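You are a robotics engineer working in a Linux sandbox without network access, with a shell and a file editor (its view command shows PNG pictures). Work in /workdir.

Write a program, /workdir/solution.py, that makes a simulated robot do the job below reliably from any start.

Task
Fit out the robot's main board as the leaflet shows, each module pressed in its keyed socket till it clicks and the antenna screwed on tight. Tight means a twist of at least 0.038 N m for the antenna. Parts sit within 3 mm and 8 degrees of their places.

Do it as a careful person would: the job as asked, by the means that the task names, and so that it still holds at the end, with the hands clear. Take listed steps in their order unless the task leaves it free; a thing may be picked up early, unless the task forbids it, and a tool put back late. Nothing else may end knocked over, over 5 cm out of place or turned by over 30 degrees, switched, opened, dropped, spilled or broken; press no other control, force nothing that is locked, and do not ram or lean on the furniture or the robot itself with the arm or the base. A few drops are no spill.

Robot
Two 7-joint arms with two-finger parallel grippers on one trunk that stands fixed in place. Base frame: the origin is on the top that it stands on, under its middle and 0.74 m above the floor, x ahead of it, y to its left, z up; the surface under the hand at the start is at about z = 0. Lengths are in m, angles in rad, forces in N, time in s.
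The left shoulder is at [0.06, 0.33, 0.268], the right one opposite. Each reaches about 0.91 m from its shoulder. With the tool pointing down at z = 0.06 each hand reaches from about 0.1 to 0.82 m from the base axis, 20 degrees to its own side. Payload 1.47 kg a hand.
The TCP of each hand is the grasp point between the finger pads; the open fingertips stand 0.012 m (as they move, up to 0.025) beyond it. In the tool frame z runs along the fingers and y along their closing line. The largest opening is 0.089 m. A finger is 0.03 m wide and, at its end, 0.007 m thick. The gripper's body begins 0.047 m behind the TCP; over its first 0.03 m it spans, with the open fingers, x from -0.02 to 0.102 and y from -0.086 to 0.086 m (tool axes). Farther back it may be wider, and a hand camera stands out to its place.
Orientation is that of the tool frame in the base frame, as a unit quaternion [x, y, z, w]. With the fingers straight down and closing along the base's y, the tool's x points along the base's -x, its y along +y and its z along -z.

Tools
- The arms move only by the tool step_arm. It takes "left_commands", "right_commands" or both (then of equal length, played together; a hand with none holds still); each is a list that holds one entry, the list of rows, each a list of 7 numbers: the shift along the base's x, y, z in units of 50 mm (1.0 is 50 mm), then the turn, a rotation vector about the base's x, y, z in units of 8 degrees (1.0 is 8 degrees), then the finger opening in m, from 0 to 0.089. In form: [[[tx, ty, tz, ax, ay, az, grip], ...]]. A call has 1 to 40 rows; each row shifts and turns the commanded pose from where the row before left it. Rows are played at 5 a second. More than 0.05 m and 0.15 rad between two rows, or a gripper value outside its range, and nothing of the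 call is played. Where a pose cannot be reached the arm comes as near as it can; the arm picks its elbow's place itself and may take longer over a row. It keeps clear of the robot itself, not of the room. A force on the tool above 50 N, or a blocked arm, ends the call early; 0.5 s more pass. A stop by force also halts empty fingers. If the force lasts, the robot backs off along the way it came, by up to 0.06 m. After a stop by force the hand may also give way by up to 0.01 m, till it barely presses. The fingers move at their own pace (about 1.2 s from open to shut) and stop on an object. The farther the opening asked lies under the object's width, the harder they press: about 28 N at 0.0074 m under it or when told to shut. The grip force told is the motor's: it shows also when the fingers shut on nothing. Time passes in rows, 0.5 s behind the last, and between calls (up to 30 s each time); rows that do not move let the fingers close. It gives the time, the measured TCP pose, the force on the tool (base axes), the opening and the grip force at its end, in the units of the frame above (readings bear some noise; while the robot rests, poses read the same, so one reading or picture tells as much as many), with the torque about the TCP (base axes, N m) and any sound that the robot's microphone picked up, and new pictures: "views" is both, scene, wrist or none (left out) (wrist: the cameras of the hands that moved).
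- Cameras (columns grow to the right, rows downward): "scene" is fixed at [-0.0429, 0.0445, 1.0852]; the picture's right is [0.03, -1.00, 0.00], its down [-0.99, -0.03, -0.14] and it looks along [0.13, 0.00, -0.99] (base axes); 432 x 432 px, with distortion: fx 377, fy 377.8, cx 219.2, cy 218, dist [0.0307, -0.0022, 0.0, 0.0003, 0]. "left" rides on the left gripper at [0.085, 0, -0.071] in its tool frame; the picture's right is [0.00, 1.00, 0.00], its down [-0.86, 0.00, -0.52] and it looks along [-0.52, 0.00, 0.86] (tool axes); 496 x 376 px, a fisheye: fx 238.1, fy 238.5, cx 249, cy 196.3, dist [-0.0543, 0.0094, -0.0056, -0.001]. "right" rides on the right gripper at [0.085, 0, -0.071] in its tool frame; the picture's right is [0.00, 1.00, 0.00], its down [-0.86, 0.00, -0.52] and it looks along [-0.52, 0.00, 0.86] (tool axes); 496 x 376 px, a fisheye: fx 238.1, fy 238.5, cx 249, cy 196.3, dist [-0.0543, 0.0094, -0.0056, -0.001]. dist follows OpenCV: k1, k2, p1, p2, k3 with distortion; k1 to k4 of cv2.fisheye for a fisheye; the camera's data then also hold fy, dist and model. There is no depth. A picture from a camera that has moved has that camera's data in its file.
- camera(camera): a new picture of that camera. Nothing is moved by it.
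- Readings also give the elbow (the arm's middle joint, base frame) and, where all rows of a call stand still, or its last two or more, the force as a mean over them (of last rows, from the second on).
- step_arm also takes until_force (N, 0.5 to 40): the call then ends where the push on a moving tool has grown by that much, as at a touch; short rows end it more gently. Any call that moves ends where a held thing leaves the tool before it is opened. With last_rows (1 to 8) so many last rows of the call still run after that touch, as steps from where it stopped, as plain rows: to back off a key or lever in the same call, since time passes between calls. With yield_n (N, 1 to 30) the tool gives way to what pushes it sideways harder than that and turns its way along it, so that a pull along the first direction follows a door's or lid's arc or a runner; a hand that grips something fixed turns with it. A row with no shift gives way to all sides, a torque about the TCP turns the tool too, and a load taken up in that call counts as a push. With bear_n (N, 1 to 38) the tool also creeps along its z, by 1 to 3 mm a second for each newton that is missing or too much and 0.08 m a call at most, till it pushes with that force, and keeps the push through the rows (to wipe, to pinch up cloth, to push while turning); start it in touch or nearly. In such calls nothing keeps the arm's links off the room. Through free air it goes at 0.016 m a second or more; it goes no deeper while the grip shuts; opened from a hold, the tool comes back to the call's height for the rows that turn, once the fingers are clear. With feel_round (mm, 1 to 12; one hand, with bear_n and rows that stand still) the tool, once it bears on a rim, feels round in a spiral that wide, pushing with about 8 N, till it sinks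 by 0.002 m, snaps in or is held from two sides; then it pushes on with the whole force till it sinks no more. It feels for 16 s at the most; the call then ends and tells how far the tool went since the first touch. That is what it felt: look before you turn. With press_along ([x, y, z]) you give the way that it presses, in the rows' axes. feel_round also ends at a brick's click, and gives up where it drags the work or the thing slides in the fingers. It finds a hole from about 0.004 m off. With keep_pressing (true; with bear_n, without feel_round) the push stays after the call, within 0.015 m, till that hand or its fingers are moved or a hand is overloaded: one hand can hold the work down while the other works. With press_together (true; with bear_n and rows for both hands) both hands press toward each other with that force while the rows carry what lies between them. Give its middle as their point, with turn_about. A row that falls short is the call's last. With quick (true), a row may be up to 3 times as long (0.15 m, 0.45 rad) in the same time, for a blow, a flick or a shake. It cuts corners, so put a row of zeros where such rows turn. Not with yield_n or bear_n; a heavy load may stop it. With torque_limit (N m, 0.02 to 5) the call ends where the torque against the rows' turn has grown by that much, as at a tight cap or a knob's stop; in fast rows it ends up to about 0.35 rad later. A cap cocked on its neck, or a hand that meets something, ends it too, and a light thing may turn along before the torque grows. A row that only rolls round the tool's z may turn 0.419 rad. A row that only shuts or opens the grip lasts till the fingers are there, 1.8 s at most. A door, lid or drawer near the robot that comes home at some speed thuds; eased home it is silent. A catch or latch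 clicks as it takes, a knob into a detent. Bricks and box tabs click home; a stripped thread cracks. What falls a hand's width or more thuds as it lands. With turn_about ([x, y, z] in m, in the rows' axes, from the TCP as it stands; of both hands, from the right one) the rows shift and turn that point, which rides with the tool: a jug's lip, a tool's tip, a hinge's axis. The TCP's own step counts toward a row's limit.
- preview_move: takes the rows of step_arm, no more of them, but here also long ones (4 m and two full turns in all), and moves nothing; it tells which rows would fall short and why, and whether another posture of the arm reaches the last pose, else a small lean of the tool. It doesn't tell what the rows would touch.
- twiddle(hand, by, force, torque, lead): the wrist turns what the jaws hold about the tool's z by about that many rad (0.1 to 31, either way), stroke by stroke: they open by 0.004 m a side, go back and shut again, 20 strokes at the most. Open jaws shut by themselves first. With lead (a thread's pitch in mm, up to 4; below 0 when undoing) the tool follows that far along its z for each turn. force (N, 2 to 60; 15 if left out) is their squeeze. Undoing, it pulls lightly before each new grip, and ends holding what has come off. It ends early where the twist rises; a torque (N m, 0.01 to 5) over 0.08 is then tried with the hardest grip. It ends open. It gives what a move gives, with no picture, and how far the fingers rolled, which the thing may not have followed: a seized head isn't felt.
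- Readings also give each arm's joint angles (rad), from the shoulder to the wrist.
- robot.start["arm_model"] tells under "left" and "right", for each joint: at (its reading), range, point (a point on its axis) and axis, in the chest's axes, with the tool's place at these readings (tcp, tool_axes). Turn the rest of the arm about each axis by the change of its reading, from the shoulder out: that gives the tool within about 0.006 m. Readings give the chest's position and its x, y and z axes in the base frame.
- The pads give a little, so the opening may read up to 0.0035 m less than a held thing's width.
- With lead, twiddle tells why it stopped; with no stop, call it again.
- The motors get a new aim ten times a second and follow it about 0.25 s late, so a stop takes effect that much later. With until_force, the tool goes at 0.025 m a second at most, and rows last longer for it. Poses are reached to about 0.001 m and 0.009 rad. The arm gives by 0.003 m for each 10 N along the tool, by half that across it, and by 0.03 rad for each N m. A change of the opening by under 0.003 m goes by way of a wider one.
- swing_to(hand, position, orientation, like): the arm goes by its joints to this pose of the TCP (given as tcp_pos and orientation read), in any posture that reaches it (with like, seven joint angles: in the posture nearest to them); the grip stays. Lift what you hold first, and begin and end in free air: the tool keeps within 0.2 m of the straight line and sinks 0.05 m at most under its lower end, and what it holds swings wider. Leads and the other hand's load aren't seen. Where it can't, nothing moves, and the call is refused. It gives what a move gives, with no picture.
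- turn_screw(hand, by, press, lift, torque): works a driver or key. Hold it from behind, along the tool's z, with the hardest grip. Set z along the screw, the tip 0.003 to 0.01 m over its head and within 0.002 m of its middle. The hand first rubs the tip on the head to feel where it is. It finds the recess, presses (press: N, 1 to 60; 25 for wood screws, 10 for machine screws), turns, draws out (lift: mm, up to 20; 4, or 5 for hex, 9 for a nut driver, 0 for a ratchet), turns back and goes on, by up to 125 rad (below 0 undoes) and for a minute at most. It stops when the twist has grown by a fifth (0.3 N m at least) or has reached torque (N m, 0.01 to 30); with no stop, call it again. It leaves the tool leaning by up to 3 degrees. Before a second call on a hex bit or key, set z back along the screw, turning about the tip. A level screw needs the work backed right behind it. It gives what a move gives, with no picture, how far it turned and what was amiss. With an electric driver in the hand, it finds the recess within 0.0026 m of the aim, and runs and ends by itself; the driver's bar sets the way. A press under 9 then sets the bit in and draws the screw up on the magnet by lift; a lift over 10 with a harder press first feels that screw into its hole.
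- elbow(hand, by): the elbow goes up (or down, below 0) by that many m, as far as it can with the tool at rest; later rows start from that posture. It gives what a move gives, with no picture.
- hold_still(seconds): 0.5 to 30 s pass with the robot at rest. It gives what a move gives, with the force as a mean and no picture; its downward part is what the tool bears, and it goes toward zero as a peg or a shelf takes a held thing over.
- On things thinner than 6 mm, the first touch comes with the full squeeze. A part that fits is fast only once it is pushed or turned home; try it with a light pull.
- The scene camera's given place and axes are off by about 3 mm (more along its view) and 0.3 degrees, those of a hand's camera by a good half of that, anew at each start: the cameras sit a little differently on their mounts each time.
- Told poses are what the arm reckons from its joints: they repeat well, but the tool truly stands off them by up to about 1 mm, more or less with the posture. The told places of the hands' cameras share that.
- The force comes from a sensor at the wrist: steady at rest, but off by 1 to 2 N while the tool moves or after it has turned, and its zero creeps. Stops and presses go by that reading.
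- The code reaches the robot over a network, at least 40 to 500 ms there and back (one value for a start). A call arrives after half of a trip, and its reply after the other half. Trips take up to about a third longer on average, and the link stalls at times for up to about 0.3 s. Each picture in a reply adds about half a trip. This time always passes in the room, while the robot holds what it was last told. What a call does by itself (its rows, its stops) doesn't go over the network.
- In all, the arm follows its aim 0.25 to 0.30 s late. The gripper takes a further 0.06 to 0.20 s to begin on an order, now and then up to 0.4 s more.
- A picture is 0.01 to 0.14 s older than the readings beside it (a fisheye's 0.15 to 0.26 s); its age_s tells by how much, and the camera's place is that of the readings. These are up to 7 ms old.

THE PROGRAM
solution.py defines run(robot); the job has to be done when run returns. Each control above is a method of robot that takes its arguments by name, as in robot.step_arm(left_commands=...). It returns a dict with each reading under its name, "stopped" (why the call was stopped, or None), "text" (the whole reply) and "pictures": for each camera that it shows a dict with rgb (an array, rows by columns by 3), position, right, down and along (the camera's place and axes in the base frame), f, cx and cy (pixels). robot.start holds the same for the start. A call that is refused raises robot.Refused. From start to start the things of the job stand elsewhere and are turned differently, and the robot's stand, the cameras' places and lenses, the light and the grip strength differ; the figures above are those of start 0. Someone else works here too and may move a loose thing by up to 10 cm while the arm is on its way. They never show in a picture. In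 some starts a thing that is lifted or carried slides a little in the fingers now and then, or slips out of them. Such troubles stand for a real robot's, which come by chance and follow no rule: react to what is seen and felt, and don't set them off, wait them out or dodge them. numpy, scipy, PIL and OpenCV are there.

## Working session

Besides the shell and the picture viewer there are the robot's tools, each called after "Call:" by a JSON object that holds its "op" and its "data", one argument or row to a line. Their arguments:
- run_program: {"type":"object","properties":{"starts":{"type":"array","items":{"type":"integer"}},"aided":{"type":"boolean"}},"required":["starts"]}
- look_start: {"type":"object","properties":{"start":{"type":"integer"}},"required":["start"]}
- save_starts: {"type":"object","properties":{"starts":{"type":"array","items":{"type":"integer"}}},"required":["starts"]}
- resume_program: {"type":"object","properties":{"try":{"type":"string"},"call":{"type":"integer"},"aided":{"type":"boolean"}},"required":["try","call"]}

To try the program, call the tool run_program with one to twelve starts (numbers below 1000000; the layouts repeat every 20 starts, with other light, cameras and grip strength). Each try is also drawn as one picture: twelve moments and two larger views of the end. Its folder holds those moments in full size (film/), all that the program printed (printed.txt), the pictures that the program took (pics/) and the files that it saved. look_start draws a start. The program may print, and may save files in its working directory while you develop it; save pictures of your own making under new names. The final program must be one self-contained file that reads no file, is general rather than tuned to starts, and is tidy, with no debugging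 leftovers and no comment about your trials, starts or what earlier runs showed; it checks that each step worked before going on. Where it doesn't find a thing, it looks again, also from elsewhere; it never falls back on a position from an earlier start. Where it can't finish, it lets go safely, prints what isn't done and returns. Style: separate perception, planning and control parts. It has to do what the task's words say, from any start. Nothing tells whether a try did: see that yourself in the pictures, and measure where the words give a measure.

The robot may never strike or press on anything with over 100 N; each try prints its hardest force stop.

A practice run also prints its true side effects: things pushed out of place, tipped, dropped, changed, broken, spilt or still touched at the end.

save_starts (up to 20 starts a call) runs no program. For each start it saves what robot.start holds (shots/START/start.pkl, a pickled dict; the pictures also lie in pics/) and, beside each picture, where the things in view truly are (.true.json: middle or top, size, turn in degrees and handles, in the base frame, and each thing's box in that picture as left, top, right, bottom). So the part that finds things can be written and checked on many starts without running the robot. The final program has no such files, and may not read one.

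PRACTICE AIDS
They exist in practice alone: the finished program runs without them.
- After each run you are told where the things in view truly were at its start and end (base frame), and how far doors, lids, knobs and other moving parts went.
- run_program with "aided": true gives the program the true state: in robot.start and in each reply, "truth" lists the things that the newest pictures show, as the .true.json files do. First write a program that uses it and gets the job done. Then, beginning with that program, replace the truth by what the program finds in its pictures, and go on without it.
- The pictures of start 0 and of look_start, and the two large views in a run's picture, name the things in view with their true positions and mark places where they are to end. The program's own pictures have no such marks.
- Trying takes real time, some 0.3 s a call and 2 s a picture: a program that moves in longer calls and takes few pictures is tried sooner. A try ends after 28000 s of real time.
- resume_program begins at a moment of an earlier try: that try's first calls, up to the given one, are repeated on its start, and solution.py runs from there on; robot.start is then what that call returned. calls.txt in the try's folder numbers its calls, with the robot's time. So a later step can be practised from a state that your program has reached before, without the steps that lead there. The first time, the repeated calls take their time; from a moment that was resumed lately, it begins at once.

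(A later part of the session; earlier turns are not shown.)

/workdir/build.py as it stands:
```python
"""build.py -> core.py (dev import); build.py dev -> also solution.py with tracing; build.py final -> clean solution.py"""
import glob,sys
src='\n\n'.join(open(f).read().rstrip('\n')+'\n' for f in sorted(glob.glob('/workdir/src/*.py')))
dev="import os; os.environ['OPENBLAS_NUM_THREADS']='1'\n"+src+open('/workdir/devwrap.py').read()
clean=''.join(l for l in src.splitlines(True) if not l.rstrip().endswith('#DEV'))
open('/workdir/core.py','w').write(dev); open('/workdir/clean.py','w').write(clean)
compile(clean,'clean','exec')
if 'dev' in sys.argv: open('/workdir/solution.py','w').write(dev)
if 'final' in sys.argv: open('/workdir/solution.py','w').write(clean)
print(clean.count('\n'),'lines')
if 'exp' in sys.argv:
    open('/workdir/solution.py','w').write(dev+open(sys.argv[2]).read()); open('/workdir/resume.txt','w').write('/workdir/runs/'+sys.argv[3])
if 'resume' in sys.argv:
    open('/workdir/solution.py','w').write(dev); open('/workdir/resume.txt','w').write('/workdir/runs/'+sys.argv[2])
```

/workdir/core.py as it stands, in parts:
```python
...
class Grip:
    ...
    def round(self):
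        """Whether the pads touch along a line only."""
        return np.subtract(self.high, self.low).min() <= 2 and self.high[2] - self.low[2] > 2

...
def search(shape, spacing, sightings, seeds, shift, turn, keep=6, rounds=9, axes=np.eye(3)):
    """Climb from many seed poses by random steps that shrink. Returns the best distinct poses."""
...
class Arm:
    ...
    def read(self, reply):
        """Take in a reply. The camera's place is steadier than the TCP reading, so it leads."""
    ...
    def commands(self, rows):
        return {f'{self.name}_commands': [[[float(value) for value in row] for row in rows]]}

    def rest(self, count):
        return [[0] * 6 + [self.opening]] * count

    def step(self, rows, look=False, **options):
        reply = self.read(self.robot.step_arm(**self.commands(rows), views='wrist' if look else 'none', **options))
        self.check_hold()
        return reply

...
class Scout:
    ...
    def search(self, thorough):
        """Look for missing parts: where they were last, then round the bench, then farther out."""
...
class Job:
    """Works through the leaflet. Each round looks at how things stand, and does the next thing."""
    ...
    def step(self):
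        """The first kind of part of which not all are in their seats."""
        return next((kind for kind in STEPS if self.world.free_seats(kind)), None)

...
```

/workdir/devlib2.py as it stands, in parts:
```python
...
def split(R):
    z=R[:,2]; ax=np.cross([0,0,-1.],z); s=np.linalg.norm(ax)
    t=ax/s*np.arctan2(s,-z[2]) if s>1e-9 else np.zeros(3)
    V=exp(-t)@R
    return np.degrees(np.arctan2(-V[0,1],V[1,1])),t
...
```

```bash
cd /workdir; grep -n -E "pressed|sits|bear_n|DROP driver" runs/022_start9/trace.txt | sed -n 1,70p | cut -c1-330
```

```text
108:  51  127.2    . step_arm l 3 {'bear_n': 15, 'feel_round': 3} [335.1  41.   60. ] w 0.0221  [the left tool went since the first touch: [0.0005, -0.0006, -0.0036] heard: snap stopped in row 3 (left hand): it sank and bears again, or is held from two sides]
109:  51  127.2 pressed {'force': 15, 'feel_round': 3} height -0.8 side [0.2211 0.223 ] True F [-1.21, 1.57, 7.76] T [-0.02, 0.04, 0.0]
112:  53  130.0 sits gyro module q 4.0 area 1279 (mm 0.5 0.4 0.0 deg 1.2 0.3 0.2) at 0.334 0.051 0.036 tilt 1 TRUE-EST(-0.2 -1.3 -1.6 tilt 1 yaw 0.9)
143:  72  174.9    . step_arm r 3 {'bear_n': 15, 'feel_round': 3} [333.   49.5  60.7] w 0.0456  [the right tool went since the first touch: [-0.0002, 0.0005, -0.0008] heard: snap stopped in row 3 (right hand): it sank and bears again, or is held from two sides]
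144:  72  174.9 pressed {'force': 15, 'feel_round': 3} height -0.5 side [-0.335  -1.0422] True F [-3.19, -1.72, 7.67] T [-0.04, -0.02, 0.03]
147:  74  177.8 sits processor board q 4.9 area 6669 (mm -0.4 0.2 0.2 deg -0.5 0.7 -0.1) at 0.333 0.048 0.040 tilt 1 TRUE-EST(0.6 1.5 -0.1 tilt 0 yaw 0.1)
174:  87  205.6    . step_arm r 3 {'bear_n': 15, 'feel_round': 3} [271.8   7.1  63.4] w 0.018  [the right tool went since the first touch: [-0.0001, -0.0004, -0.0048] heard: snap stopped in row 3 (right hand): it sank and bears again, or is held from two sides]
175:  87  205.6 pressed {'force': 15, 'feel_round': 3} height -1.0 side [ 0.7903 -0.1528] True F [-1.06, -2.5, 8.08] T [-0.07, -0.05, 0.02]
178:  89  208.7 sits relay q 4.7 area 1675 (mm -0.2 -1.0 -0.7 deg -0.7 0.6 0.7) at 0.273 0.012 0.041 tilt 1 TRUE-EST(-0.6 1.6 -0.0 tilt 1 yaw 0.3)
214: 112  267.3    . step_arm l 3 {'bear_n': 15, 'feel_round': 3} [268.2  80.3  66.5] w 0.0084  [the left tool went since the first touch: [-0.0021, 0.0011, -0.0051] heard: snap stopped in row 3 (left hand): it sank and bears again, or is held from two sides]
215: 112  267.3 pressed {'force': 15, 'feel_round': 3} height -0.9 side [-0.082  -0.5346] True F [-0.92, 1.13, 7.99] T [-0.04, 0.04, 0.01]
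218: 114  270.3 sits fuse q 3.7 area 936 (mm -0.8 -0.4 0.2 deg -0.3 -1.6 -0.2) at 0.269 0.086 0.042 tilt 2 TRUE-EST(0.7 -0.1 -1.9 tilt 2 yaw 0.3)
245: 130  314.3    . step_arm l 3 {'bear_n': 15, 'feel_round': 3} [270.6  51.   63.6] w 0.0084  [the left tool went since the first touch: [-0.0001, 0.0018, -0.0044] heard: snap stopped in row 3 (left hand): it sank and bears again, or is held from two sides]
246: 130  314.3 pressed {'force': 15, 'feel_round': 3} height -0.6 side [-0.2673 -0.2976] True F [-1.66, -0.1, 7.57] T [0.09, -0.04, 0.0]
249: 132  317.2 sits fuse q 1.8 area 707 (mm 0.1 0.9 -0.5 deg -0.5 0.0 1.0) at 0.270 0.052 0.041 tilt 1 TRUE-EST(-0.4 -0.8 -1.4 tilt 1 yaw 179.0)
276: 148  355.1    . step_arm l 3 {'bear_n': 15, 'feel_round': 3} [394.4  74.3  76.9] w 0.0228  [the left tool went since the first touch: [-0.0006, 0.0001, -0.0044] heard: snap stopped in row 3 (left hand): it sank and bears again, or is held from two sides]
277: 148  355.1 pressed {'force': 15, 'feel_round': 3} height -0.1 side [ 0.1533 -1.0302] True F [-2.28, 1.23, 8.41] T [0.0, 0.04, -0.02]
280: 150  358.1 sits capacitor q 3.4 area 2247 (mm -0.5 0.3 0.2 deg 0.2 0.5 0.1) at 0.394 0.075 0.051 tilt 1 TRUE-EST(0.0 -0.9 -0.7 tilt 0 yaw 1.0)
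308: 163  391.6    . step_arm l 3 {'bear_n': 15, 'feel_round': 3} [394.2  26.4  75.9] w 0.0228  [the left tool went since the first touch: [-0.0005, 0.0002, -0.0008] heard: snap stopped in row 3 (left hand): it sank and bears again, or is held from two sides]
309: 163  391.6 pressed {'force': 15, 'feel_round': 3} height -0.0 side [ 0.1216 -0.2739] True F [-2.84, 2.37, 7.64] T [0.01, 0.0, 0.0]
312: 165  394.7 sits capacitor q 3.6 area 2255 (mm -0.2 -0.5 0.3 deg 0.1 0.3 -0.6) at 0.394 0.027 0.051 tilt 0 TRUE-EST(-0.1 -0.7 -0.9 tilt 0 yaw 0.6)
330: 174  417.7 DROP driver card seat 2 tilt 0 part tilt 0 [ 0.3546 -0.0131  0.028 ]
337: 178  435.5    . step_arm l 3 {'bear_n': 15, 'feel_round': 3} [355.2 -11.6  69.5] w 0.0108  [the left tool went since the first touch: [-0.0014, 0.0024, -0.005] heard: snap stopped in row 3 (left hand): it sank and bears again, or is held from two sides]
338: 178  435.5 pressed {'force': 15, 'feel_round': 3} height -0.9 side [ 0.1715 -0.5389] True F [-1.17, 0.56, 7.67] T [0.02, 0.07, 0.0]
341: 180  438.5 sits driver card q -0.4 area 1574 (mm -0.2 0.9 -1.2 deg -2.7 -1.3 0.1) at 0.355 -0.012 0.048 tilt 3 TRUE-EST(-0.1 -1.1 0.3 tilt 3 yaw -0.1)
346: 184  445.1 sits driver card q 1.1 area 7319 (mm 0.2 1.7 -0.9 deg -1.2 -0.6 -0.2) at 0.355 -0.011 0.047 tilt 1 TRUE-EST(-0.2 -1.8 1.3 tilt 3 yaw 0.2)
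370: 199  494.2 DROP driver card seat 0 tilt 0 part tilt 0 [0.3547 0.1149 0.0279]
378: 204  524.8    . step_arm r 3 {'bear_n': 15, 'feel_round': 3} [354.4 113.4  73.8] w 0.0108  [the right tool went since the first touch: [-0.0015, -0.0001, -0.0025]]
379: 204  524.8 pressed {'force': 15, 'feel_round': 3} height 2.2 side [ 0.7044 -1.2553] False F [0.17, -0.18, 7.92] T [-0.24, 0.03, 0.0]
380: 205  526.0    . step_arm r 3 {'bear_n': 25} [355.1 113.8  71.1] w 0.0108  [heard: snap]
381: 205  526.0 pressed {'force': 25} height -0.5 side [ 0.3025 -0.7291] True F [-4.21, -10.12, 20.06] T [-0.44, 0.24, -0.01]
384: 207  529.5 sits driver card q 0.3 area 1849 (mm -1.3 -0.6 -1.6 deg -0.4 -0.7 0.6) at 0.356 0.113 0.047 tilt 1 TRUE-EST(-0.7 1.2 -0.0 tilt 1 yaw -0.5)
389: 211  536.0 sits driver card q 1.3 area 7720 (mm 0.2 -0.7 -0.9 deg -1.0 -0.2 0.1) at 0.355 0.112 0.047 tilt 1 TRUE-EST(-0.4 2.3 0.0 tilt 1 yaw 0.0)
407: 220  557.6 DROP driver card seat 1 tilt 0 part tilt 0 [0.3047 0.115  0.0279]
414: 224  582.3    . step_arm r 3 {'bear_n': 15, 'feel_round': 3} [304.7 114.8  73.1] w 0.0108  [the right tool went since the first touch: [-0.0005, 0.0015, -0.0023] stopped in row 3 (right hand): it sank and bears again, or is held from two sides]
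415: 224  582.3 pressed {'force': 15, 'feel_round': 3} height 1.1 side [-0.0673  0.1976] False F [-0.46, -0.45, 8.17] T [-0.03, -0.03, 0.01]
416: 225  583.6    . step_arm r 3 {'bear_n': 25} [304.8 115.1  70.6] w 0.0108  [heard: snap]
417: 225  583.6 pressed {'force': 25} height -1.3 side [-0.2809  0.1203] True F [-4.11, -7.62, 16.55] T [-0.42, 0.18, 0.0]
420: 227  586.8 sits driver card q 0.6 area 1548 (mm -0.1 -0.1 -1.1 deg -3.0 -1.4 -0.4) at 0.307 0.113 0.048 tilt 3 TRUE-EST(-1.7 2.1 -0.5 tilt 2 yaw 0.5)
425: 231  590.7 sits driver card q 1.3 area 7083 (mm -1.4 -0.4 -1.2 deg -2.9 -0.4 -0.3) at 0.305 0.112 0.047 tilt 3 TRUE-EST(0.1 2.8 -0.3 tilt 2 yaw 0.4)
446: 243  619.8 DROP driver card seat 3 tilt 0 part tilt 0 [ 0.3046 -0.013   0.028 ]
453: 247  646.4    . step_arm l 3 {'bear_n': 15, 'feel_round': 3} [304.8 -13.4  71.3] w 0.0108  [the left tool went since the first touch: [-0.0013, 0.0006, -0.0038]]
454: 247  646.4 pressed {'force': 15, 'feel_round': 3} height 0.3 side [ 0.2074 -1.6773] False F [-0.64, -0.54, 7.93] T [-0.42, 0.35, -0.01]
455: 248  647.8    . step_arm l 3 {'bear_n': 25} [305.3 -13.6  69.4] w 0.0108  [heard: snap]
456: 248  647.8 pressed {'force': 25} height -1.6 side [ 0.2297 -0.9079] True F [-11.77, -6.4, 20.91] T [-0.18, 0.37, 0.04]
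459: 250  651.3 sits driver card q -0.4 area 1523 (mm -0.4 0.1 -0.2 deg 0.1 -0.7 1.4) at 0.305 -0.013 0.048 tilt 1 TRUE-EST(-0.5 0.8 -0.5 tilt 6 yaw -1.4)
465: 255  656.7 sits driver card q 0.8 area 7240 (mm -0.8 0.7 0.3 deg -1.8 -0.4 -0.4) at 0.306 -0.012 0.049 tilt 2 TRUE-EST(-0.6 0.4 -0.9 tilt 6 yaw 0.4)
```

```bash
cd /workdir; sed -n 446,466p runs/022_start9/trace.txt | cut -c1-330; for s in 12 6; do grep -n -E "pressed|sits driver|bear_n" runs/022_start$s/trace.txt | grep -A40 -m1 "0.0108" | cut -c1-260 | head -34; done; python3 - <<'E'
import json,glob
print(glob.glob('/workdir/runs/022_start9/*')[:30])
E
grep -n "^24[5-9]\|^250" runs/022_start9/calls.txt | cut -c1-600
```

```text
 243  619.8 DROP driver card seat 3 tilt 0 part tilt 0 [ 0.3046 -0.013   0.028 ]
 245  625.3    . step_arm l 22  [305.7 -13.  101.8] w 0.0108 PIC 
 245  625.3 go left [ 0.3046 -0.013   0.1027] legs [2 14 2] twist 0.64
 245  625.3 held firm 3742 slid 3824 area 2305 (mm -0.0 0.2 0.1 deg 0.0 -0.0 -0.0) (mm -2.0 0.2 -0.3 deg 0.0 -26.9 -0.0)
 245  625.3 sight_held driver card q 1.6 at 0.305 -0.013 0.079 tilt 1 TRUE-EST(0.6 -0.3 -0.2 tilt 1 yaw -0.3)
 245  625.3 bench (mm 1.2 0.1 -0.4 deg 0.0 -0.0 0.0)
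 246  629.4    . step_arm l 23 {'until_force': 3} [306.5 -12.7  75.5] w 0.0108  [stopped in row 15 (left hand): force]
 247  646.4    . step_arm l 3 {'bear_n': 15, 'feel_round': 3} [304.8 -13.4  71.3] w 0.0108  [the left tool went since the first touch: [-0.0013, 0.0006, -0.0038]]
 247  646.4 pressed {'force': 15, 'feel_round': 3} height 0.3 side [ 0.2074 -1.6773] False F [-0.64, -0.54, 7.93] T [-0.42, 0.35, -0.01]
 248  647.8    . step_arm l 3 {'bear_n': 25} [305.3 -13.6  69.4] w 0.0108  [heard: snap]
 248  647.8 pressed {'force': 25} height -1.6 side [ 0.2297 -0.9079] True F [-11.77, -6.4, 20.91] T [-0.18, 0.37, 0.04]
 249  649.7    . step_arm l 2  [305.2 -13.7  69.4] w 0.0247  
 250  651.3    . step_arm l 5  [307.   -5.5  87.7] w 0.0247 PIC 
 250  651.3 sits driver card q -0.4 area 1523 (mm -0.4 0.1 -0.2 deg 0.1 -0.7 1.4) at 0.305 -0.013 0.048 tilt 1 TRUE-EST(-0.5 0.8 -0.5 tilt 6 yaw -1.4)
 252  653.2    . step_arm l 4  [220.9 -12.8  97. ] w 0.0247 PIC 
 252  653.2 go left [ 0.22   -0.0128  0.0978] legs [2] twist 0.71
 253  655.0    . swing_to l   [220.8 -13.3  97. ] w 0.0247  
 255  656.7    . step_arm l 5  [264.5 -81.4  86.8] w 0.0247 PIC 
 255  656.7 go left [ 0.2639 -0.0807  0.0871] legs [3] twist 0.00
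 255  656.7 sits driver card q 0.8 area 7240 (mm -0.8 0.7 0.3 deg -1.8 -0.4 -0.4) at 0.306 -0.012 0.049 tilt 2 TRUE-EST(-0.6 0.4 -0.9 tilt 6 yaw 0.4)
 255  656.7 SETBACK the driver card is not in its place
359: 196  486.8    . step_arm r 3 {'bear_n': 15, 'feel_round': 3} [357.7  11.5  72.4] w 0.0108  [the right tool went since the first touch: [-0.0009, -0.0034, -0.0032] stopped in row 3 (right hand): it sank and bears again, or is held from two sides]
360: 196  486.8 pressed {'force': 15, 'feel_round': 3} height 0.4 side [ 0.2932 -1.9282] False F [-1.18, -0.65, 7.77] T [0.0, -0.01, 0.01]
361: 197  488.2    . step_arm r 3 {'bear_n': 25} [357.7  12.1  70.3] w 0.0108  [heard: snap]
362: 197  488.2 pressed {'force': 25} height -1.7 side [-0.1277 -2.0203] True F [-5.74, -6.12, 17.41] T [-0.34, 0.2, 0.03]
365: 199  492.1 sits driver card q -0.5 area 1742 (mm -0.9 -0.6 -1.1 deg 2.5 -1.1 0.4) at 0.356 0.014 0.048 tilt 3 TRUE-EST(0.5 -1.2 0.2 tilt 3 yaw -0.3)
370: 203  500.1 sits driver card q 1.0 area 7396 (mm 0.7 -1.3 -0.1 deg 1.7 1.8 0.3) at 0.355 0.014 0.047 tilt 2 TRUE-EST(0.7 -0.6 0.6 tilt 3 yaw -0.3)
863: 319  797.7    . step_arm r 3 {'bear_n': 15, 'feel_round': 3} [375.6  15.7  76.1] w 0.0108  [the right tool went since the first touch: [0.0148, 0.0012, -0.03] stopped in row 3 (right hand): it sank and bears again, or is held from two sides]
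864: 319  797.7 pressed {'force': 15, 'feel_round': 3} height 4.3 side [-0.9147 18.9838] False F [3.16, -0.7, 7.55] T [-0.02, -0.01, 0.0]
870: 322  822.9    . step_arm r 3 {'bear_n': 15, 'feel_round': 4} [353.8  13.6  73.3] w 0.0108  [the right tool went since the first touch: [-0.0024, -0.0005, -0.002]]
871: 322  822.9 pressed {'force': 15, 'feel_round': 4} height 1.2 side [-0.1742 -1.1291] False F [-0.34, 0.77, 7.89] T [0.36, -0.06, 0.02]
872: 323  824.3    . step_arm r 3 {'bear_n': 25} [354.2  13.8  70.3] w 0.0108  [heard: snap]
873: 323  824.3 pressed {'force': 25} height -1.8 side [-0.2874 -0.9936] True F [-0.92, 4.37, 18.17] T [0.1, 0.23, 0.02]
876: 325  828.0 sits driver card q -0.3 area 1846 (mm -0.5 -0.5 -1.6 deg 1.7 -1.5 0.5) at 0.356 0.014 0.047 tilt 2 TRUE-EST(-0.7 -1.1 0.7 tilt 2 yaw -0.5)
881: 329  835.4 sits driver card q 1.0 area 7306 (mm -0.5 -1.0 -0.5 deg 1.3 0.2 0.4) at 0.354 0.014 0.047 tilt 1 TRUE-EST(0.7 -0.7 0.8 tilt 2 yaw -0.4)
907: 342  880.3    . step_arm r 3 {'bear_n': 15, 'feel_round': 3} [304.3  15.   72.5] w 0.0108  [the right tool went since the first touch: [-0.0043, -0.0002, -0.0024] stopped in row 3 (right hand): it sank and bears again, or is held from two sides]
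908: 342  880.3 pressed {'force': 15, 'feel_round': 3} height 1.2 side [-0.1173 -2.4869] False F [-0.28, -0.14, 7.86] T [0.01, -0.01, 0.01]
909: 343  881.7    . step_arm r 3 {'bear_n': 25} [305.2  15.5  69.9] w 0.0108  [heard: snap]
910: 343  881.7 pressed {'force': 25} height -1.4 side [-0.449  -1.8492] True F [-3.23, -6.51, 16.57] T [-0.29, 0.33, 0.0]
913: 345  885.6 sits driver card q 0.4 area 1524 (mm -0.7 0.4 -1.0 deg -2.8 -3.1 -0.2) at 0.306 0.015 0.048 tilt 4 TRUE-EST(-0.9 -0.9 -0.0 tilt 2 yaw 0.3)
918: 349  890.3 sits driver card q 1.3 area 6735 (mm -1.4 0.1 -0.3 deg -1.8 -1.6 -0.3) at 0.305 0.016 0.048 tilt 2 TRUE-EST(0.3 -1.9 -0.1 tilt 2 yaw 0.3)
946: 365  940.9    . step_arm l 3 {'bear_n': 15, 'feel_round': 3} [ 356.3 -111.6   71.1] w 0.0108  [the left tool went since the first touch: [-0.001, 0.0024, -0.0049] heard: snap stopped in row 3 (left hand): it sank and bears again, or is held from two sides
947: 365  940.9 pressed {'force': 15, 'feel_round': 3} height -0.5 side [ 0.1431 -0.7708] True F [-0.53, 0.21, 7.61] T [-0.06, -0.02, 0.02]
950: 367  944.3 sits driver card q -0.4 area 1547 (mm 0.3 1.1 -0.9 deg -3.5 -0.4 -0.1) at 0.356 -0.113 0.048 tilt 4 TRUE-EST(-1.5 0.4 -0.0 tilt 3 yaw 0.1)
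957: 374  954.7 sits driver card q 2.0 area 6874 (mm 1.1 0.2 -0.1 deg -4.1 -0.6 -0.2) at 0.357 -0.114 0.048 tilt 4 TRUE-EST(-1.8 0.7 -0.5 tilt 3 yaw 0.3)
512: 254  618.2    . step_arm r 3 {'bear_n': 15, 'feel_round': 3} [356.3  11.7  72. ] w 0.0108  [the right tool went since the first touch: [0.0019, -0.0027, -0.0025] stopped in row 3 (right hand): it sank and bears again, or is held from two sides]
513: 254  618.2 pressed {'force': 15, 'feel_round': 3} height 1.3 side [-0.5104  1.3865] False F [0.23, -0.65, 7.72] T [0.01, -0.01, -0.01]
514: 255  619.4    . step_arm r 3 {'bear_n': 25} [356.6  12.3  69.6] w 0.0108  [heard: snap]
515: 255  619.4 pressed {'force': 25} height -1.1 side [-0.848   1.7761] True F [-5.58, -6.26, 17.93] T [-0.35, 0.17, 0.0]
518: 257  622.8 sits driver card q 0.3 area 1790 (mm 0.2 -0.7 -1.5 deg 2.5 3.2 0.7) at 0.354 0.013 0.046 tilt 4 TRUE-EST(2.0 -0.1 1.5 tilt 3 yaw -0.6)
523: 261  626.9 sits driver card q 1.2 area 7113 (mm 0.8 -1.3 0.5 deg 0.2 1.1 0.5) at 0.354 0.014 0.048 tilt 1 TRUE-EST(1.6 -0.5 -0.0 tilt 3 yaw -0.3)
556: 278  678.5    . step_arm r 3 {'bear_n': 15, 'feel_round': 3} [307.1  11.7  78.1] w 0.0108  [the right tool went since the first touch: [-0.0031, -0.0025, -0.0049] heard: snap stopped in row 3 (right hand): it sank and bears again, or is held from two side
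557: 278  678.5 pressed {'force': 15, 'feel_round': 3} height -0.9 side [-0.4746 -2.1672] True F [-1.35, -0.17, 7.88] T [-0.02, -0.06, 0.0]
560: 280  681.5 sits driver card q 1.9 area 1136 (mm -1.1 -0.8 -0.1 deg 1.3 -1.3 -0.0) at 0.304 0.013 0.048 tilt 2 TRUE-EST(-0.0 0.1 -0.0 tilt 3 yaw 0.2)
580: 289  711.0    . step_arm r 3 {'bear_n': 15, 'feel_round': 3} [ 301.4 -113.9   86.3] w 0.0108  [the right tool went since the first touch: [-0.0044, -0.0008, -0.0022] stopped in row 3 (right hand): it sank and bears again, or is held from two sides]
581: 289  711.0 pressed {'force': 15, 'feel_round': 3} height 5.6 side [ 0.0898 -2.0756] False F [-0.22, -1.04, 6.83] T [-0.03, -0.08, -0.01]
587: 292  732.6    . step_arm r 3 {'bear_n': 15, 'feel_round': 4} [ 305.8 -111.1   83.7] w 0.0112  [the right tool went since the first touch: [0.0002, 0.0018, -0.0045] heard: snap stopped in row 3 (right hand): it sank and bears again, or is held from two sid
588: 292  732.6 pressed {'force': 15, 'feel_round': 4} height 2.9 side [-0.6647 -0.6286] True F [-0.71, -0.54, 8.01] T [0.01, 0.0, 0.02]
594: 295  746.1    . step_arm r 3 {'bear_n': 15, 'feel_round': 5} [ 304.1 -113.7   82.8] w 0.0108  [the right tool went since the first touch: [-0.0013, -0.0001, -0.0047] heard: snap stopped in row 3 (right hand): it sank and bears again, or is held from two s
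595: 295  746.1 pressed {'force': 15, 'feel_round': 5} height 1.7 side [-0.227  -0.7608] True F [0.14, -0.96, 8.21] T [0.06, 0.03, 0.01]
598: 297  749.0 sits driver card q -0.3 area 1455 (mm -0.7 0.1 -0.9 deg -0.5 -2.0 0.2) at 0.305 -0.114 0.047 tilt 2 TRUE-EST(0.4 -0.3 0.8 tilt 1 yaw -0.1)
603: 301  753.0 sits driver card q 2.0 area 6815 (mm -2.3 -0.9 -0.6 deg -1.6 -0.7 0.2) at 0.303 -0.115 0.048 tilt 2 TRUE-EST(1.6 0.7 0.1 tilt 1 yaw 0.0)
634: 320  809.9    . step_arm r 3 {'bear_n': 15, 'feel_round': 3} [ 361.5 -113.8   80.4] w 0.0112  [the right tool went since the first touch: [-0.0011, -0.0002, -0.0042]]
635: 320  809.9 pressed {'force': 15, 'feel_round': 3} height -0.2 side [ 0.1968 -1.7599] False F [-0.47, 0.0, 7.95] T [-0.05, 0.23, -0.01]
636: 321  811.1    . step_arm r 3 {'bear_n': 25} [ 361.6 -114.    78.5] w 0.0112  [heard: snap]
637: 321  811.1 pressed {'force': 25} height -2.1 side [ 0.2901 -1.7619] True F [-7.77, -2.16, 20.83] T [-0.15, 0.27, 0.02]
640: 323  814.5 sits driver card q -0.1 area 1888 (mm -1.3 -0.0 -1.7 deg -0.6 0.4 0.4) at 0.354 -0.114 0.046 tilt 1 TRUE-EST(1.3 -0.0 0.6 tilt 0 yaw -0.3)
647: 330  825.4 sits driver card q 0.5 area 6005 (mm 1.4 -0.6 -0.9 deg -0.7 -0.5 0.5) at 0.356 -0.115 0.047 tilt 1 TRUE-EST(-1.0 0.6 -0.2 tilt 0 yaw -0.3)
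['/workdir/runs/022_start9/snap_0647_examine.pkl', '/workdir/runs/022_start9/snap_0259_examine.pkl', '/workdir/runs/022_start9/snap_0261_examine.pkl', '/workdir/runs/022_start9/snap_0243_held.pkl', '/workdir/runs/022_start9/snap_0154_examine.pkl', '/workdir/runs/022_start9/snap_0126_held.pkl', '/workdir/runs/022_start9/film', '/workdir/runs/022_start9/ck_0144.pkl', '/workdir/runs/022_start9/ck_0038.pkl', '/workdir/runs/022_start9/ck_0165.pkl', '/workdir/runs/022_start9/ck_0184.pkl', '/workdir/runs/022_start9/ck_0243.pkl', '/workdir/runs/022_start9/calls.txt', '/workdir/runs/022_start9/ck_0652.pkl', '/workdir/runs/022_start9/ck_0132.pkl', '/workdir/runs/022_start9/snap_0215_examine.pkl', '/workdir/runs/022_start9/solution.py', '/workdir/runs/022_start9/ck_0758.pkl', '/workdir/runs/022_start9/ck_0211.pkl', '/workdir/runs/022_start9/snap_0042_examine.pkl', '/workdir/runs/022_start9/snap_0139_examine.pkl', '/workdir/runs/022_start9/snap_0222_held.pkl', '/workdir/runs/022_start9/ck_0053.pkl', '/workdir/runs/022_start9/ck_0047.pkl', '/workdir/runs/022_start9/ck_0642.pkl', '/workdir/runs/022_start9/snap_0057_examine.pkl', '/workdir/runs/022_start9/ck_0150.pkl', '/workdir/runs/022_start9/trace.txt', '/workdir/runs/022_start9/snap_0083_held.pkl', '/workdir/runs/022_start9/snap_0220_held.pkl']
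245:245 625.3 s step_arm
246:246 629.4 s step_arm
247:247 646.4 s step_arm
248:248 647.8 s step_arm
249:249 649.7 s step_arm
250:250 651.3 s step_arm
```

```bash
cd /workdir; cat > e1.py <<'E'
def plain_run(robot):
    job = Job(robot); arm = job.rig.arms[0]
    arm.held = None
    arm.opening = 0.0
    r = robot.start
    print(r['text'][:1500])
    arm.read(r)
    arm.opening = 0.0247
    for k in range(3):
        r = arm.step(arm.rest(2)); print(k, arm.tool.p, r['left_ft_force'], r['left_torque'], r['left_joint angles'])
    for k in range(4):
        r = arm.step([[0,0,0.16,0,0,0,arm.opening]]+arm.rest(2), look=True); print(k, arm.tool.p, r['left_ft_force'], r['left_torque'], r['left_joint angles'], [ (t['name'],t['centre'],t['tilt']) for t in r['truth'] if 'driver' in t['name']])
E
python3 build.py exp e1.py 022_start9/ck_0243.pkl; cat runs/022_start9/calls.txt | head -5
```

```text
2512 lines
1 2.8 s step_arm
2 4.3 s step_arm
3 4.8 s preview_move
4 9.2 s step_arm
5 11.1 s swing_to
```

Call:
{"op": "resume_program", "data": {
  "try": "022_start9",
  "call": 248,
  "aided": true
}}

```text
start 9: the program ran to its end; ended at 657 s after 7 calls; force stops 0; side effects: none; picture: runs/023_start9/film.png
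truly, at the start (base frame, m): gyro module middle [0.393, -0.079, 0.008], turned 95.0 degrees; processor board middle [0.504, -0.228, 0.013], turned 95.0 degrees; fuse middle [0.091, 0.189, 0.014], turned -119.0 degrees; fuse middle [0.461, 0.206, 0.014], turned -135.0 degrees; relay middle [0.253, -0.098, 0.018], turned -95.0 degrees; capacitor middle [0.164, -0.107, 0.023], turned -83.0 degrees; capacitor middle [0.183, 0.034, 0.023], turned -39.0 degrees; driver card middle [0.523, 0.341, 0.021], turned 15.0 degrees; driver card middle [0.467, 0.098, 0.021], turned -172.0 degrees; driver card middle [0.195, 0.126, 0.021], turned 102.0 degrees; driver card middle [0.129, 0.139, 0.021], turned 35.0 degrees; radio module middle [0.479, -0.026, 0.013], turned -85.0 degrees; antenna middle [0.302, -0.249, 0.038], turned -90.0 degrees; leaflet middle [0.636, 0.063, 0.133], turned -98.0 degrees
truly, at the end (base frame, m): processor board middle [0.334, 0.05, 0.04], turned -90.0 degrees; fuse middle [0.27, 0.086, 0.04], turned -90.0 degrees; fuse middle [0.27, 0.051, 0.04], turned 90.0 degrees; relay middle [0.272, 0.014, 0.041], turned -89.0 degrees; capacitor middle [0.394, 0.026, 0.05], turned -90.0 degrees; capacitor middle [0.394, 0.074, 0.05], turned -89.0 degrees; driver card middle [0.305, -0.012, 0.048], turned -90.0 degrees; driver card middle [0.355, -0.013, 0.048], turned -90.0 degrees; driver card middle [0.355, 0.114, 0.047], turned -90.0 degrees; driver card middle [0.305, 0.115, 0.047], turned -90.0 degrees; radio module middle [0.479, -0.026, 0.013], turned -85.0 degrees; antenna middle [0.302, -0.249, 0.038], turned -90.0 degrees; leaflet middle [0.636, 0.063, 0.133], turned -98.0 degrees
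time_s: 647.8
left_tcp_pos: [0.3051, -0.0135, 0.0695]
left_orientation: [1.0, -0.005, 0.0, 0.0]
left_ft_force: [-12.7, -5.4, 24.7]
left_mean force: [-11.77, -6.4, 20.91]
left_torque: [-0.18, 0.37, 0.04]
left_gripper_width: 0.0108
left_grip_force: 28.1
left_joint angles: [0.337, 0.145, 0.607, 2.414, -0.143, 0.614, 1.047]
left_elbow: [0.1301, 0.274, 0.552]
right_tcp_pos: [0.2368, -0.7097, 0.3293]
right_orientation: [-0.393, 0.92, 0.002, 0.002]
right_ft_force: [0.4, 2.6, -2.9]
right_mean force: [0.27, 2.69, -2.88]
right_torque: [-0.39, 0.02, 0.01]
right_gripper_width: 0.0247
right_grip_force: 0.0
right_joint angles: [-1.115, -0.201, -0.019, 1.963, 0.0, 1.382, 1.199]
right_elbow: [0.0561, -0.3242, 0.5661]
left joints allow a turn about the tool's z of: [4.712, -2.094]
chest position: [-0.0002, 0.0, 0.268]
chest axes: [[1.0, 0.0, 0.0002], [0.0, 1.0, 0.0], [-0.0002, 0.0, 1.0]]
heard: snap
0 [ 0.3045 -0.0129  0.0704] [0.1, 0.0, 0.1] [0.0, 0.02, 0.0] [0.339, 0.143, 0.606, 2.414, -0.141, 0.613, 1.047]
1 [ 0.3045 -0.0129  0.0704] [-0.2, -0.1, -0.1] [0.01, -0.03, 0.0] [0.339, 0.143, 0.606, 2.414, -0.141, 0.613, 1.047]
2 [ 0.3045 -0.013   0.0704] [0.3, -0.1, -0.1] [0.01, 0.04, 0.0] [0.339, 0.143, 0.606, 2.414, -0.141, 0.613, 1.047]
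0 [ 0.3072 -0.0058  0.0666] [-0.1, -3.5, -0.9] [-0.04, 0.06, 0.0] [0.339, 0.145, 0.595, 2.421, -0.162, 0.614, 1.058] [('driver card', [0.305, -0.013, 0.047], 1), ('driver card', [0.355, -0.013, 0.048], 3), ('driver card', [0.355, 0.114, 0.047], 1), ('driver card', [0.305, 0.115, 0.047], 2)]
1 [ 0.3068 -0.0047  0.074 ] [-0.1, -0.9, 0.2] [-0.06, 0.03, -0.01] [0.333, 0.122, 0.6, 2.419, -0.138, 0.639, 1.042] [('driver card', [0.305, -0.012, 0.048], 5), ('driver card', [0.355, -0.013, 0.048], 3), ('driver card', [0.355, 0.114, 0.047], 1), ('driver card', [0.305, 0.115, 0.047], 2)]
2 [ 0.3066 -0.0044  0.082 ] [0.1, 0.2, 0.0] [-0.03, 0.02, 0.0] [0.33, 0.098, 0.607, 2.416, -0.112, 0.661, 1.023] [('driver card', [0.305, -0.012, 0.048], 5), ('driver card', [0.355, -0.013, 0.048], 3), ('driver card', [0.355, 0.114, 0.047], 1), ('driver card', [0.305, 0.115, 0.047], 2)]
3 [ 0.307  -0.0048  0.0904] [0.1, 0.2, -0.1] [-0.04, 0.01, -0.01] [0.328, 0.075, 0.611, 2.409, -0.089, 0.686, 1.005] [('driver card', [0.305, -0.012, 0.048], 5), ('driver card', [0.355, -0.013, 0.048], 3), ('driver card', [0.355, 0.114, 0.047], 1), ('driver card', [0.305, 0.115, 0.047], 2)]
sim 657 real 475 cpu 1 calls 250
```

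```bash
cd /workdir; for s in 9 12 6 15; do echo start $s; grep -E "^ *[0-9]+ +[0-9.]+ +\. step_arm" runs/022_start$s/trace.txt | python3 -c "
import sys,re
L=sys.stdin.read().split('\n')
P=lambda l:[float(x) for x in re.search(r'\[([ \d.\-]+)\] w',l).group(1).split()]
for i,l in enumerate(L[:-3]):
    if 'bear_n' in l and 'bear_n' not in L[i+1]:
        j=i+1
        while 'PIC' not in L[j] and j<i+3: j+=1
        a,b=P(l),P(L[j]); prev=L[i-1]
        print(l.split()[0],'25' if '25}' in l else 'feel','stopped' if 'stopped' in l else '-', 'prevstop' if 'stopped' in prev else 'prev-', [round(y-x,1) for x,y in zip(a,b)])
"; done
```

```text
start 9
51 feel stopped prevstop [-0.1, 0.0, 19.6]
72 feel stopped prevstop [0.0, -0.2, 23.7]
87 feel stopped prevstop [-0.2, -0.4, 24.2]
112 feel stopped prevstop [-0.2, 0.1, 24.1]
130 feel stopped prevstop [0.0, 0.2, 23.5]
148 feel stopped prevstop [0.0, 0.0, 28.8]
163 feel stopped prevstop [0.1, 0.2, 30.0]
178 feel stopped prevstop [-0.5, -0.1, 31.5]
205 25 - prev- [-1.8, 1.3, 19.2]
225 25 - prevstop [-0.4, -0.6, 20.0]
248 25 - prev- [1.7, 8.1, 18.3]
start 12
51 feel stopped prevstop [-0.1, 0.5, 19.7]
69 feel stopped prevstop [-0.4, -1.0, 24.9]
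84 feel stopped prevstop [-0.2, -0.2, 23.9]
102 feel stopped prevstop [-0.2, 0.3, 22.7]
121 feel stopped prevstop [-0.2, 0.2, 23.4]
163 feel stopped prevstop [0.8, 0.3, 32.1]
181 feel stopped prevstop [-0.5, 0.5, 29.4]
197 25 - prevstop [-0.4, -0.8, 20.1]
319 feel stopped prevstop [0.0, 0.6, 30.8]
323 25 - prev- [-3.0, -7.3, 16.7]
343 25 - prevstop [-1.4, -0.7, 22.0]
365 feel stopped prevstop [-0.4, 0.2, 30.7]
start 6
53 feel stopped prevstop [-0.2, 0.3, 19.9]
79 feel stopped prevstop [0.3, 0.2, 24.5]
112 feel stopped prevstop [-0.3, -0.1, 23.9]
127 feel stopped prevstop [0.0, 0.1, 23.0]
179 feel stopped prevstop [-0.4, -0.7, 26.1]
198 feel stopped prevstop [0.1, -0.1, 31.6]
239 feel stopped prevstop [-0.2, 0.1, 28.9]
255 25 - prevstop [-0.5, -0.7, 20.8]
278 feel stopped prevstop [0.7, 0.2, 27.0]
289 feel stopped prevstop [-0.4, 0.1, 23.9]
292 feel stopped prevstop [0.2, 0.0, 22.4]
295 feel stopped prevstop [0.0, 0.0, 22.1]
321 25 - prev- [0.6, -0.7, 17.6]
start 15
44 feel stopped prevstop [0.1, 0.2, 20.1]
62 feel stopped prevstop [-0.6, -0.2, 24.7]
```

```bash
cd /workdir; cat > e1.py <<'E'
def plain_run(robot):
    job = Job(robot); arm = job.rig.arms[0]
    arm.held = None
    arm.read(robot.start)
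    arm.opening = 0.04
    r = arm.step(arm.rest(2))
    r = arm.read(robot.hold_still(seconds=0.5)); print(arm.tool.p); print(r['text'][-400:])
    r = robot.preview_move(**arm.commands([[0,0,0.16,0,0,0,arm.opening]])); print(r.keys(), r['text'])
    r = arm.step([[0,0,0.3,0,0,0,arm.opening]]+arm.rest(2)); print('after 15 up', arm.tool.p, r['text'][-300:])
E
python3 build.py exp e1.py 022_start9/ck_0243.pkl
```

```text
2512 lines
```

Call:
{"op": "resume_program", "data": {
  "try": "022_start9",
  "call": 248,
  "aided": true
}}

```text
start 9: the program ran to its end; ended at 652 s after 4 calls; force stops 0; side effects: none; picture: runs/024_start9/film.png
truly, at the start (base frame, m): gyro module middle [0.393, -0.079, 0.008], turned 95.0 degrees; processor board middle [0.504, -0.228, 0.013], turned 95.0 degrees; fuse middle [0.091, 0.189, 0.014], turned -119.0 degrees; fuse middle [0.461, 0.206, 0.014], turned -135.0 degrees; relay middle [0.253, -0.098, 0.018], turned -95.0 degrees; capacitor middle [0.164, -0.107, 0.023], turned -83.0 degrees; capacitor middle [0.183, 0.034, 0.023], turned -39.0 degrees; driver card middle [0.523, 0.341, 0.021], turned 15.0 degrees; driver card middle [0.467, 0.098, 0.021], turned -172.0 degrees; driver card middle [0.195, 0.126, 0.021], turned 102.0 degrees; driver card middle [0.129, 0.139, 0.021], turned 35.0 degrees; radio module middle [0.479, -0.026, 0.013], turned -85.0 degrees; antenna middle [0.302, -0.249, 0.038], turned -90.0 degrees; leaflet middle [0.636, 0.063, 0.133], turned -98.0 degrees
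truly, at the end (base frame, m): processor board middle [0.334, 0.05, 0.04], turned -90.0 degrees; fuse middle [0.27, 0.086, 0.04], turned -90.0 degrees; fuse middle [0.27, 0.051, 0.04], turned 90.0 degrees; relay middle [0.272, 0.014, 0.041], turned -89.0 degrees; capacitor middle [0.394, 0.026, 0.05], turned -90.0 degrees; capacitor middle [0.394, 0.074, 0.05], turned -89.0 degrees; driver card middle [0.305, -0.014, 0.047], turned -90.0 degrees; driver card middle [0.355, -0.013, 0.048], turned -90.0 degrees; driver card middle [0.355, 0.114, 0.047], turned -90.0 degrees; driver card middle [0.305, 0.115, 0.047], turned -90.0 degrees; radio module middle [0.479, -0.026, 0.013], turned -85.0 degrees; antenna middle [0.302, -0.249, 0.038], turned -90.0 degrees; leaflet middle [0.636, 0.063, 0.133], turned -98.0 degrees
[ 0.3045 -0.013   0.0704]
tation: [-0.393, 0.92, 0.002, 0.002]
right_ft_force: [0.3, 2.7, -3.0]
right_mean force: [0.3, 2.6, -2.89]
right_torque: [-0.4, 0.02, 0.01]
right_gripper_width: 0.0247
right_grip_force: 0.0
right_joint angles: [-1.115, -0.201, -0.019, 1.963, 0.0, 1.382, 1.199]
right_elbow: [0.0561, -0.3242, 0.5661]
chest position: [-0.0001, 0.0, 0.268]
chest axes: [[1.0, 0.0, 0.0], [0.0, 1.0, 0.0], [0.0, 0.0, 1.0]]
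dict_keys(['stopped', 'text', 'every row is in reach', 'truth', 'pictures']) every row is in reach
after 15 up [ 0.3078 -0.0047  0.0728] 47
right_grip_force: 0.0
right_joint angles: [-1.115, -0.201, -0.019, 1.963, 0.0, 1.382, 1.199]
right_elbow: [0.0561, -0.3242, 0.5661]
left joints allow a turn about the tool's z of: [4.712, -2.094]
chest position: [-0.0001, 0.0, 0.268]
chest axes: [[1.0, 0.0, 0.0], [0.0, 1.0, 0.0], [0.0, 0.0, 1.0]]
sim 652 real 7 cpu 0 calls 247
```

```bash
cd /workdir; cat > e1.py <<'E'
def plain_run(robot):
    job = Job(robot); arm = job.rig.arms[0]
    arm.held = None
    arm.read(robot.start)
    arm.opening = 0.0
    r = arm.step([[0,0,-0.002,0,0,0,0.0]]*3, until_force=2); print(arm.tool.p, r['left_ft_force'], r['text'][-300:])
    arm.opening = 0.04
    r = arm.step(arm.rest(2), look=True); print(arm.tool.p, [ (t['name'],t['centre'],t['tilt']) for t in r['truth'] if 'driver' in t['name']])
    r = arm.step([[0,0,0.3,0,0,0,arm.opening]]+arm.rest(2)); print('after 15 up', arm.tool.p)
E
python3 build.py exp e1.py 022_start9/ck_0243.pkl
```

```text
2512 lines
```

Call:
{"op": "resume_program", "data": {
  "try": "022_start9",
  "call": 248,
  "aided": true
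}}

```text
start 9: the program ran to its end; ended at 652 s after 3 calls; force stops 0; side effects: none; picture: runs/025_start9/film.png
truly, at the start (base frame, m): gyro module middle [0.393, -0.079, 0.008], turned 95.0 degrees; processor board middle [0.504, -0.228, 0.013], turned 95.0 degrees; fuse middle [0.091, 0.189, 0.014], turned -119.0 degrees; fuse middle [0.461, 0.206, 0.014], turned -135.0 degrees; relay middle [0.253, -0.098, 0.018], turned -95.0 degrees; capacitor middle [0.164, -0.107, 0.023], turned -83.0 degrees; capacitor middle [0.183, 0.034, 0.023], turned -39.0 degrees; driver card middle [0.523, 0.341, 0.021], turned 15.0 degrees; driver card middle [0.467, 0.098, 0.021], turned -172.0 degrees; driver card middle [0.195, 0.126, 0.021], turned 102.0 degrees; driver card middle [0.129, 0.139, 0.021], turned 35.0 degrees; radio module middle [0.479, -0.026, 0.013], turned -85.0 degrees; antenna middle [0.302, -0.249, 0.038], turned -90.0 degrees; leaflet middle [0.636, 0.063, 0.133], turned -98.0 degrees
truly, at the end (base frame, m): processor board middle [0.334, 0.05, 0.04], turned -90.0 degrees; fuse middle [0.27, 0.086, 0.04], turned -90.0 degrees; fuse middle [0.27, 0.051, 0.04], turned 90.0 degrees; relay middle [0.272, 0.014, 0.041], turned -89.0 degrees; capacitor middle [0.394, 0.026, 0.05], turned -90.0 degrees; capacitor middle [0.394, 0.074, 0.05], turned -89.0 degrees; driver card middle [0.305, -0.014, 0.047], turned -90.0 degrees; driver card middle [0.355, -0.013, 0.048], turned -90.0 degrees; driver card middle [0.355, 0.114, 0.047], turned -90.0 degrees; driver card middle [0.305, 0.115, 0.047], turned -90.0 degrees; radio module middle [0.479, -0.026, 0.013], turned -85.0 degrees; antenna middle [0.302, -0.249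, 0.038], turned -90.0 degrees; leaflet middle [0.636, 0.063, 0.133], turned -98.0 degrees
[ 0.3046 -0.0129  0.0704] [-12.6, -5.4, 24.4] t_grip_force: 0.1
right_joint angles: [-1.115, -0.201, -0.019, 1.963, 0.0, 1.382, 1.199]
right_elbow: [0.0561, -0.3242, 0.5661]
left joints allow a turn about the tool's z of: [4.712, -2.094]
chest position: [-0.0002, 0.0, 0.268]
chest axes: [[1.0, 0.0, 0.0002], [0.0, 1.0, 0.0], [-0.0002, 0.0, 1.0]]
[ 0.3048 -0.0131  0.0703] [('driver card', [0.305, -0.014, 0.047], 0), ('driver card', [0.355, -0.013, 0.048], 3), ('driver card', [0.355, 0.114, 0.047], 1), ('driver card', [0.305, 0.115, 0.047], 2)]
after 15 up [ 0.3077 -0.0043  0.0723]
sim 652 real 7 cpu 0 calls 246
```

```bash
cd /workdir; cat > e1.py <<'E'
def plain_run(robot):
    job = Job(robot); arm = job.rig.arms[0]
    arm.held = None
    arm.read(robot.start)
    arm.opening = 0.0
    r = arm.read(robot.elbow(hand='left', by=0.001)); print(arm.tool.p, r['left_ft_force'], r['text'][-300:])
    arm.opening = 0.04
    r = arm.step(arm.rest(2), look=True); print(arm.tool.p, [ (t['name'],t['centre'],t['tilt']) for t in r['truth'] if 'driver' in t['name']])
    r = arm.step([[0,0,0.3,0,0,0,arm.opening]]+arm.rest(2)); print('after 15 up', arm.tool.p)
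E
python3 build.py exp e1.py 022_start9/ck_0243.pkl
```

```text
2512 lines
```

Call:
{"op": "resume_program", "data": {
  "try": "022_start9",
  "call": 248,
  "aided": true
}}

```text
start 9: the program ran to its end; ended at 652 s after 3 calls; force stops 0; side effects: none; picture: runs/026_start9/film.png
truly, at the start (base frame, m): gyro module middle [0.393, -0.079, 0.008], turned 95.0 degrees; processor board middle [0.504, -0.228, 0.013], turned 95.0 degrees; fuse middle [0.091, 0.189, 0.014], turned -119.0 degrees; fuse middle [0.461, 0.206, 0.014], turned -135.0 degrees; relay middle [0.253, -0.098, 0.018], turned -95.0 degrees; capacitor middle [0.164, -0.107, 0.023], turned -83.0 degrees; capacitor middle [0.183, 0.034, 0.023], turned -39.0 degrees; driver card middle [0.523, 0.341, 0.021], turned 15.0 degrees; driver card middle [0.467, 0.098, 0.021], turned -172.0 degrees; driver card middle [0.195, 0.126, 0.021], turned 102.0 degrees; driver card middle [0.129, 0.139, 0.021], turned 35.0 degrees; radio module middle [0.479, -0.026, 0.013], turned -85.0 degrees; antenna middle [0.302, -0.249, 0.038], turned -90.0 degrees; leaflet middle [0.636, 0.063, 0.133], turned -98.0 degrees
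truly, at the end (base frame, m): processor board middle [0.334, 0.05, 0.04], turned -90.0 degrees; fuse middle [0.27, 0.086, 0.04], turned -90.0 degrees; fuse middle [0.27, 0.051, 0.04], turned 90.0 degrees; relay middle [0.272, 0.014, 0.041], turned -89.0 degrees; capacitor middle [0.394, 0.026, 0.05], turned -90.0 degrees; capacitor middle [0.394, 0.074, 0.05], turned -89.0 degrees; driver card middle [0.305, -0.014, 0.047], turned -90.0 degrees; driver card middle [0.355, -0.013, 0.048], turned -90.0 degrees; driver card middle [0.355, 0.114, 0.047], turned -90.0 degrees; driver card middle [0.305, 0.115, 0.047], turned -90.0 degrees; radio module middle [0.479, -0.026, 0.013], turned -85.0 degrees; antenna middle [0.302, -0.249, 0.038], turned -90.0 degrees; leaflet middle [0.636, 0.063, 0.133], turned -98.0 degrees
[ 0.3046 -0.0129  0.0704] [-12.9, -5.6, 24.5] ght_torque: [-0.38, 0.01, 0.01]
right_gripper_width: 0.0247
right_grip_force: 0.1
right_joint angles: [-1.115, -0.201, -0.019, 1.963, 0.0, 1.382, 1.199]
right_elbow: [0.0561, -0.3242, 0.5661]
chest position: [-0.0002, 0.0, 0.268]
chest axes: [[1.0, 0.0, 0.0002], [0.0, 1.0, 0.0], [-0.0002, 0.0, 1.0]]
[ 0.3048 -0.0131  0.0703] [('driver card', [0.305, -0.014, 0.047], 0), ('driver card', [0.355, -0.013, 0.048], 3), ('driver card', [0.355, 0.114, 0.047], 1), ('driver card', [0.305, 0.115, 0.047], 2)]
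after 15 up [ 0.3074 -0.0046  0.0725]
sim 652 real 8 cpu 1 calls 246
```

```bash
cd /workdir; cat > e0.py <<'E'
def plain_run(robot):
    job = Job(robot); arm = job.rig.arms[0]
    arm.held = None
    arm.read(robot.start)
    arm.opening = 0.0
    XXX; print(arm.tool.p, r['left_ft_force'], r['left_torque'], r['text'].split('chest axes')[1][50:])
    arm.opening = 0.04
    r = arm.step(arm.rest(2), look=True); print(arm.tool.p, [ (t['name'],t['centre'],t['tilt']) for t in r['truth'] if 'driver' in t['name']][0])
    r = arm.step([[0,0,0.3,0,0,0,arm.opening]]+arm.rest(2)); print('after 15 up', arm.tool.p)
E
sed 's/XXX/r = arm.step(arm.rest(3), yield_n=2)/' e0.py > e1.py; python3 build.py exp e1.py 022_start9/ck_0243.pkl
```

```text
2512 lines
```

Call:
{"op": "resume_program", "data": {
  "try": "022_start9",
  "call": 248,
  "aided": true
}}

```text
start 9: the program ran to its end; ended at 652 s after 3 calls; force stops 0; side effects: none; picture: runs/027_start9/film.png
truly, at the start (base frame, m): gyro module middle [0.393, -0.079, 0.008], turned 95.0 degrees; processor board middle [0.504, -0.228, 0.013], turned 95.0 degrees; fuse middle [0.091, 0.189, 0.014], turned -119.0 degrees; fuse middle [0.461, 0.206, 0.014], turned -135.0 degrees; relay middle [0.253, -0.098, 0.018], turned -95.0 degrees; capacitor middle [0.164, -0.107, 0.023], turned -83.0 degrees; capacitor middle [0.183, 0.034, 0.023], turned -39.0 degrees; driver card middle [0.523, 0.341, 0.021], turned 15.0 degrees; driver card middle [0.467, 0.098, 0.021], turned -172.0 degrees; driver card middle [0.195, 0.126, 0.021], turned 102.0 degrees; driver card middle [0.129, 0.139, 0.021], turned 35.0 degrees; radio module middle [0.479, -0.026, 0.013], turned -85.0 degrees; antenna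 middle [0.302, -0.249, 0.038], turned -90.0 degrees; leaflet middle [0.636, 0.063, 0.133], turned -98.0 degrees
truly, at the end (base frame, m): processor board middle [0.334, 0.05, 0.04], turned -90.0 degrees; fuse middle [0.27, 0.086, 0.04], turned -90.0 degrees; fuse middle [0.27, 0.051, 0.04], turned 90.0 degrees; relay middle [0.272, 0.014, 0.041], turned -89.0 degrees; capacitor middle [0.394, 0.026, 0.05], turned -90.0 degrees; capacitor middle [0.394, 0.074, 0.05], turned -89.0 degrees; driver card middle [0.305, -0.014, 0.047], turned -90.0 degrees; driver card middle [0.355, -0.013, 0.048], turned -90.0 degrees; driver card middle [0.355, 0.114, 0.047], turned -90.0 degrees; driver card middle [0.305, 0.115, 0.047], turned -90.0 degrees; radio module middle [0.479, -0.026, 0.013], turned -85.0 degrees; antenna middle [0.302, -0.249, 0.038], turned -90.0 degrees; leaflet middle [0.636, 0.063, 0.133], turned -98.0 degrees
[ 0.3046 -0.0129  0.0704] [-12.6, -5.4, 24.4] [-0.17, 0.37, 0.04] 0.0, 1.0]]
[ 0.3048 -0.013   0.0703] ('driver card', [0.305, -0.014, 0.047], 0)
after 15 up [ 0.3077 -0.0049  0.0734]
sim 652 real 9 cpu 1 calls 246
```

```bash
cd /workdir; sed 's/XXX/r = arm.step([[0,0,0.01,0,0,0,0.0]]*8, until_force=2)/' e0.py > e1.py; python3 build.py exp e1.py 022_start9/ck_0243.pkl
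```

```text
2512 lines
```

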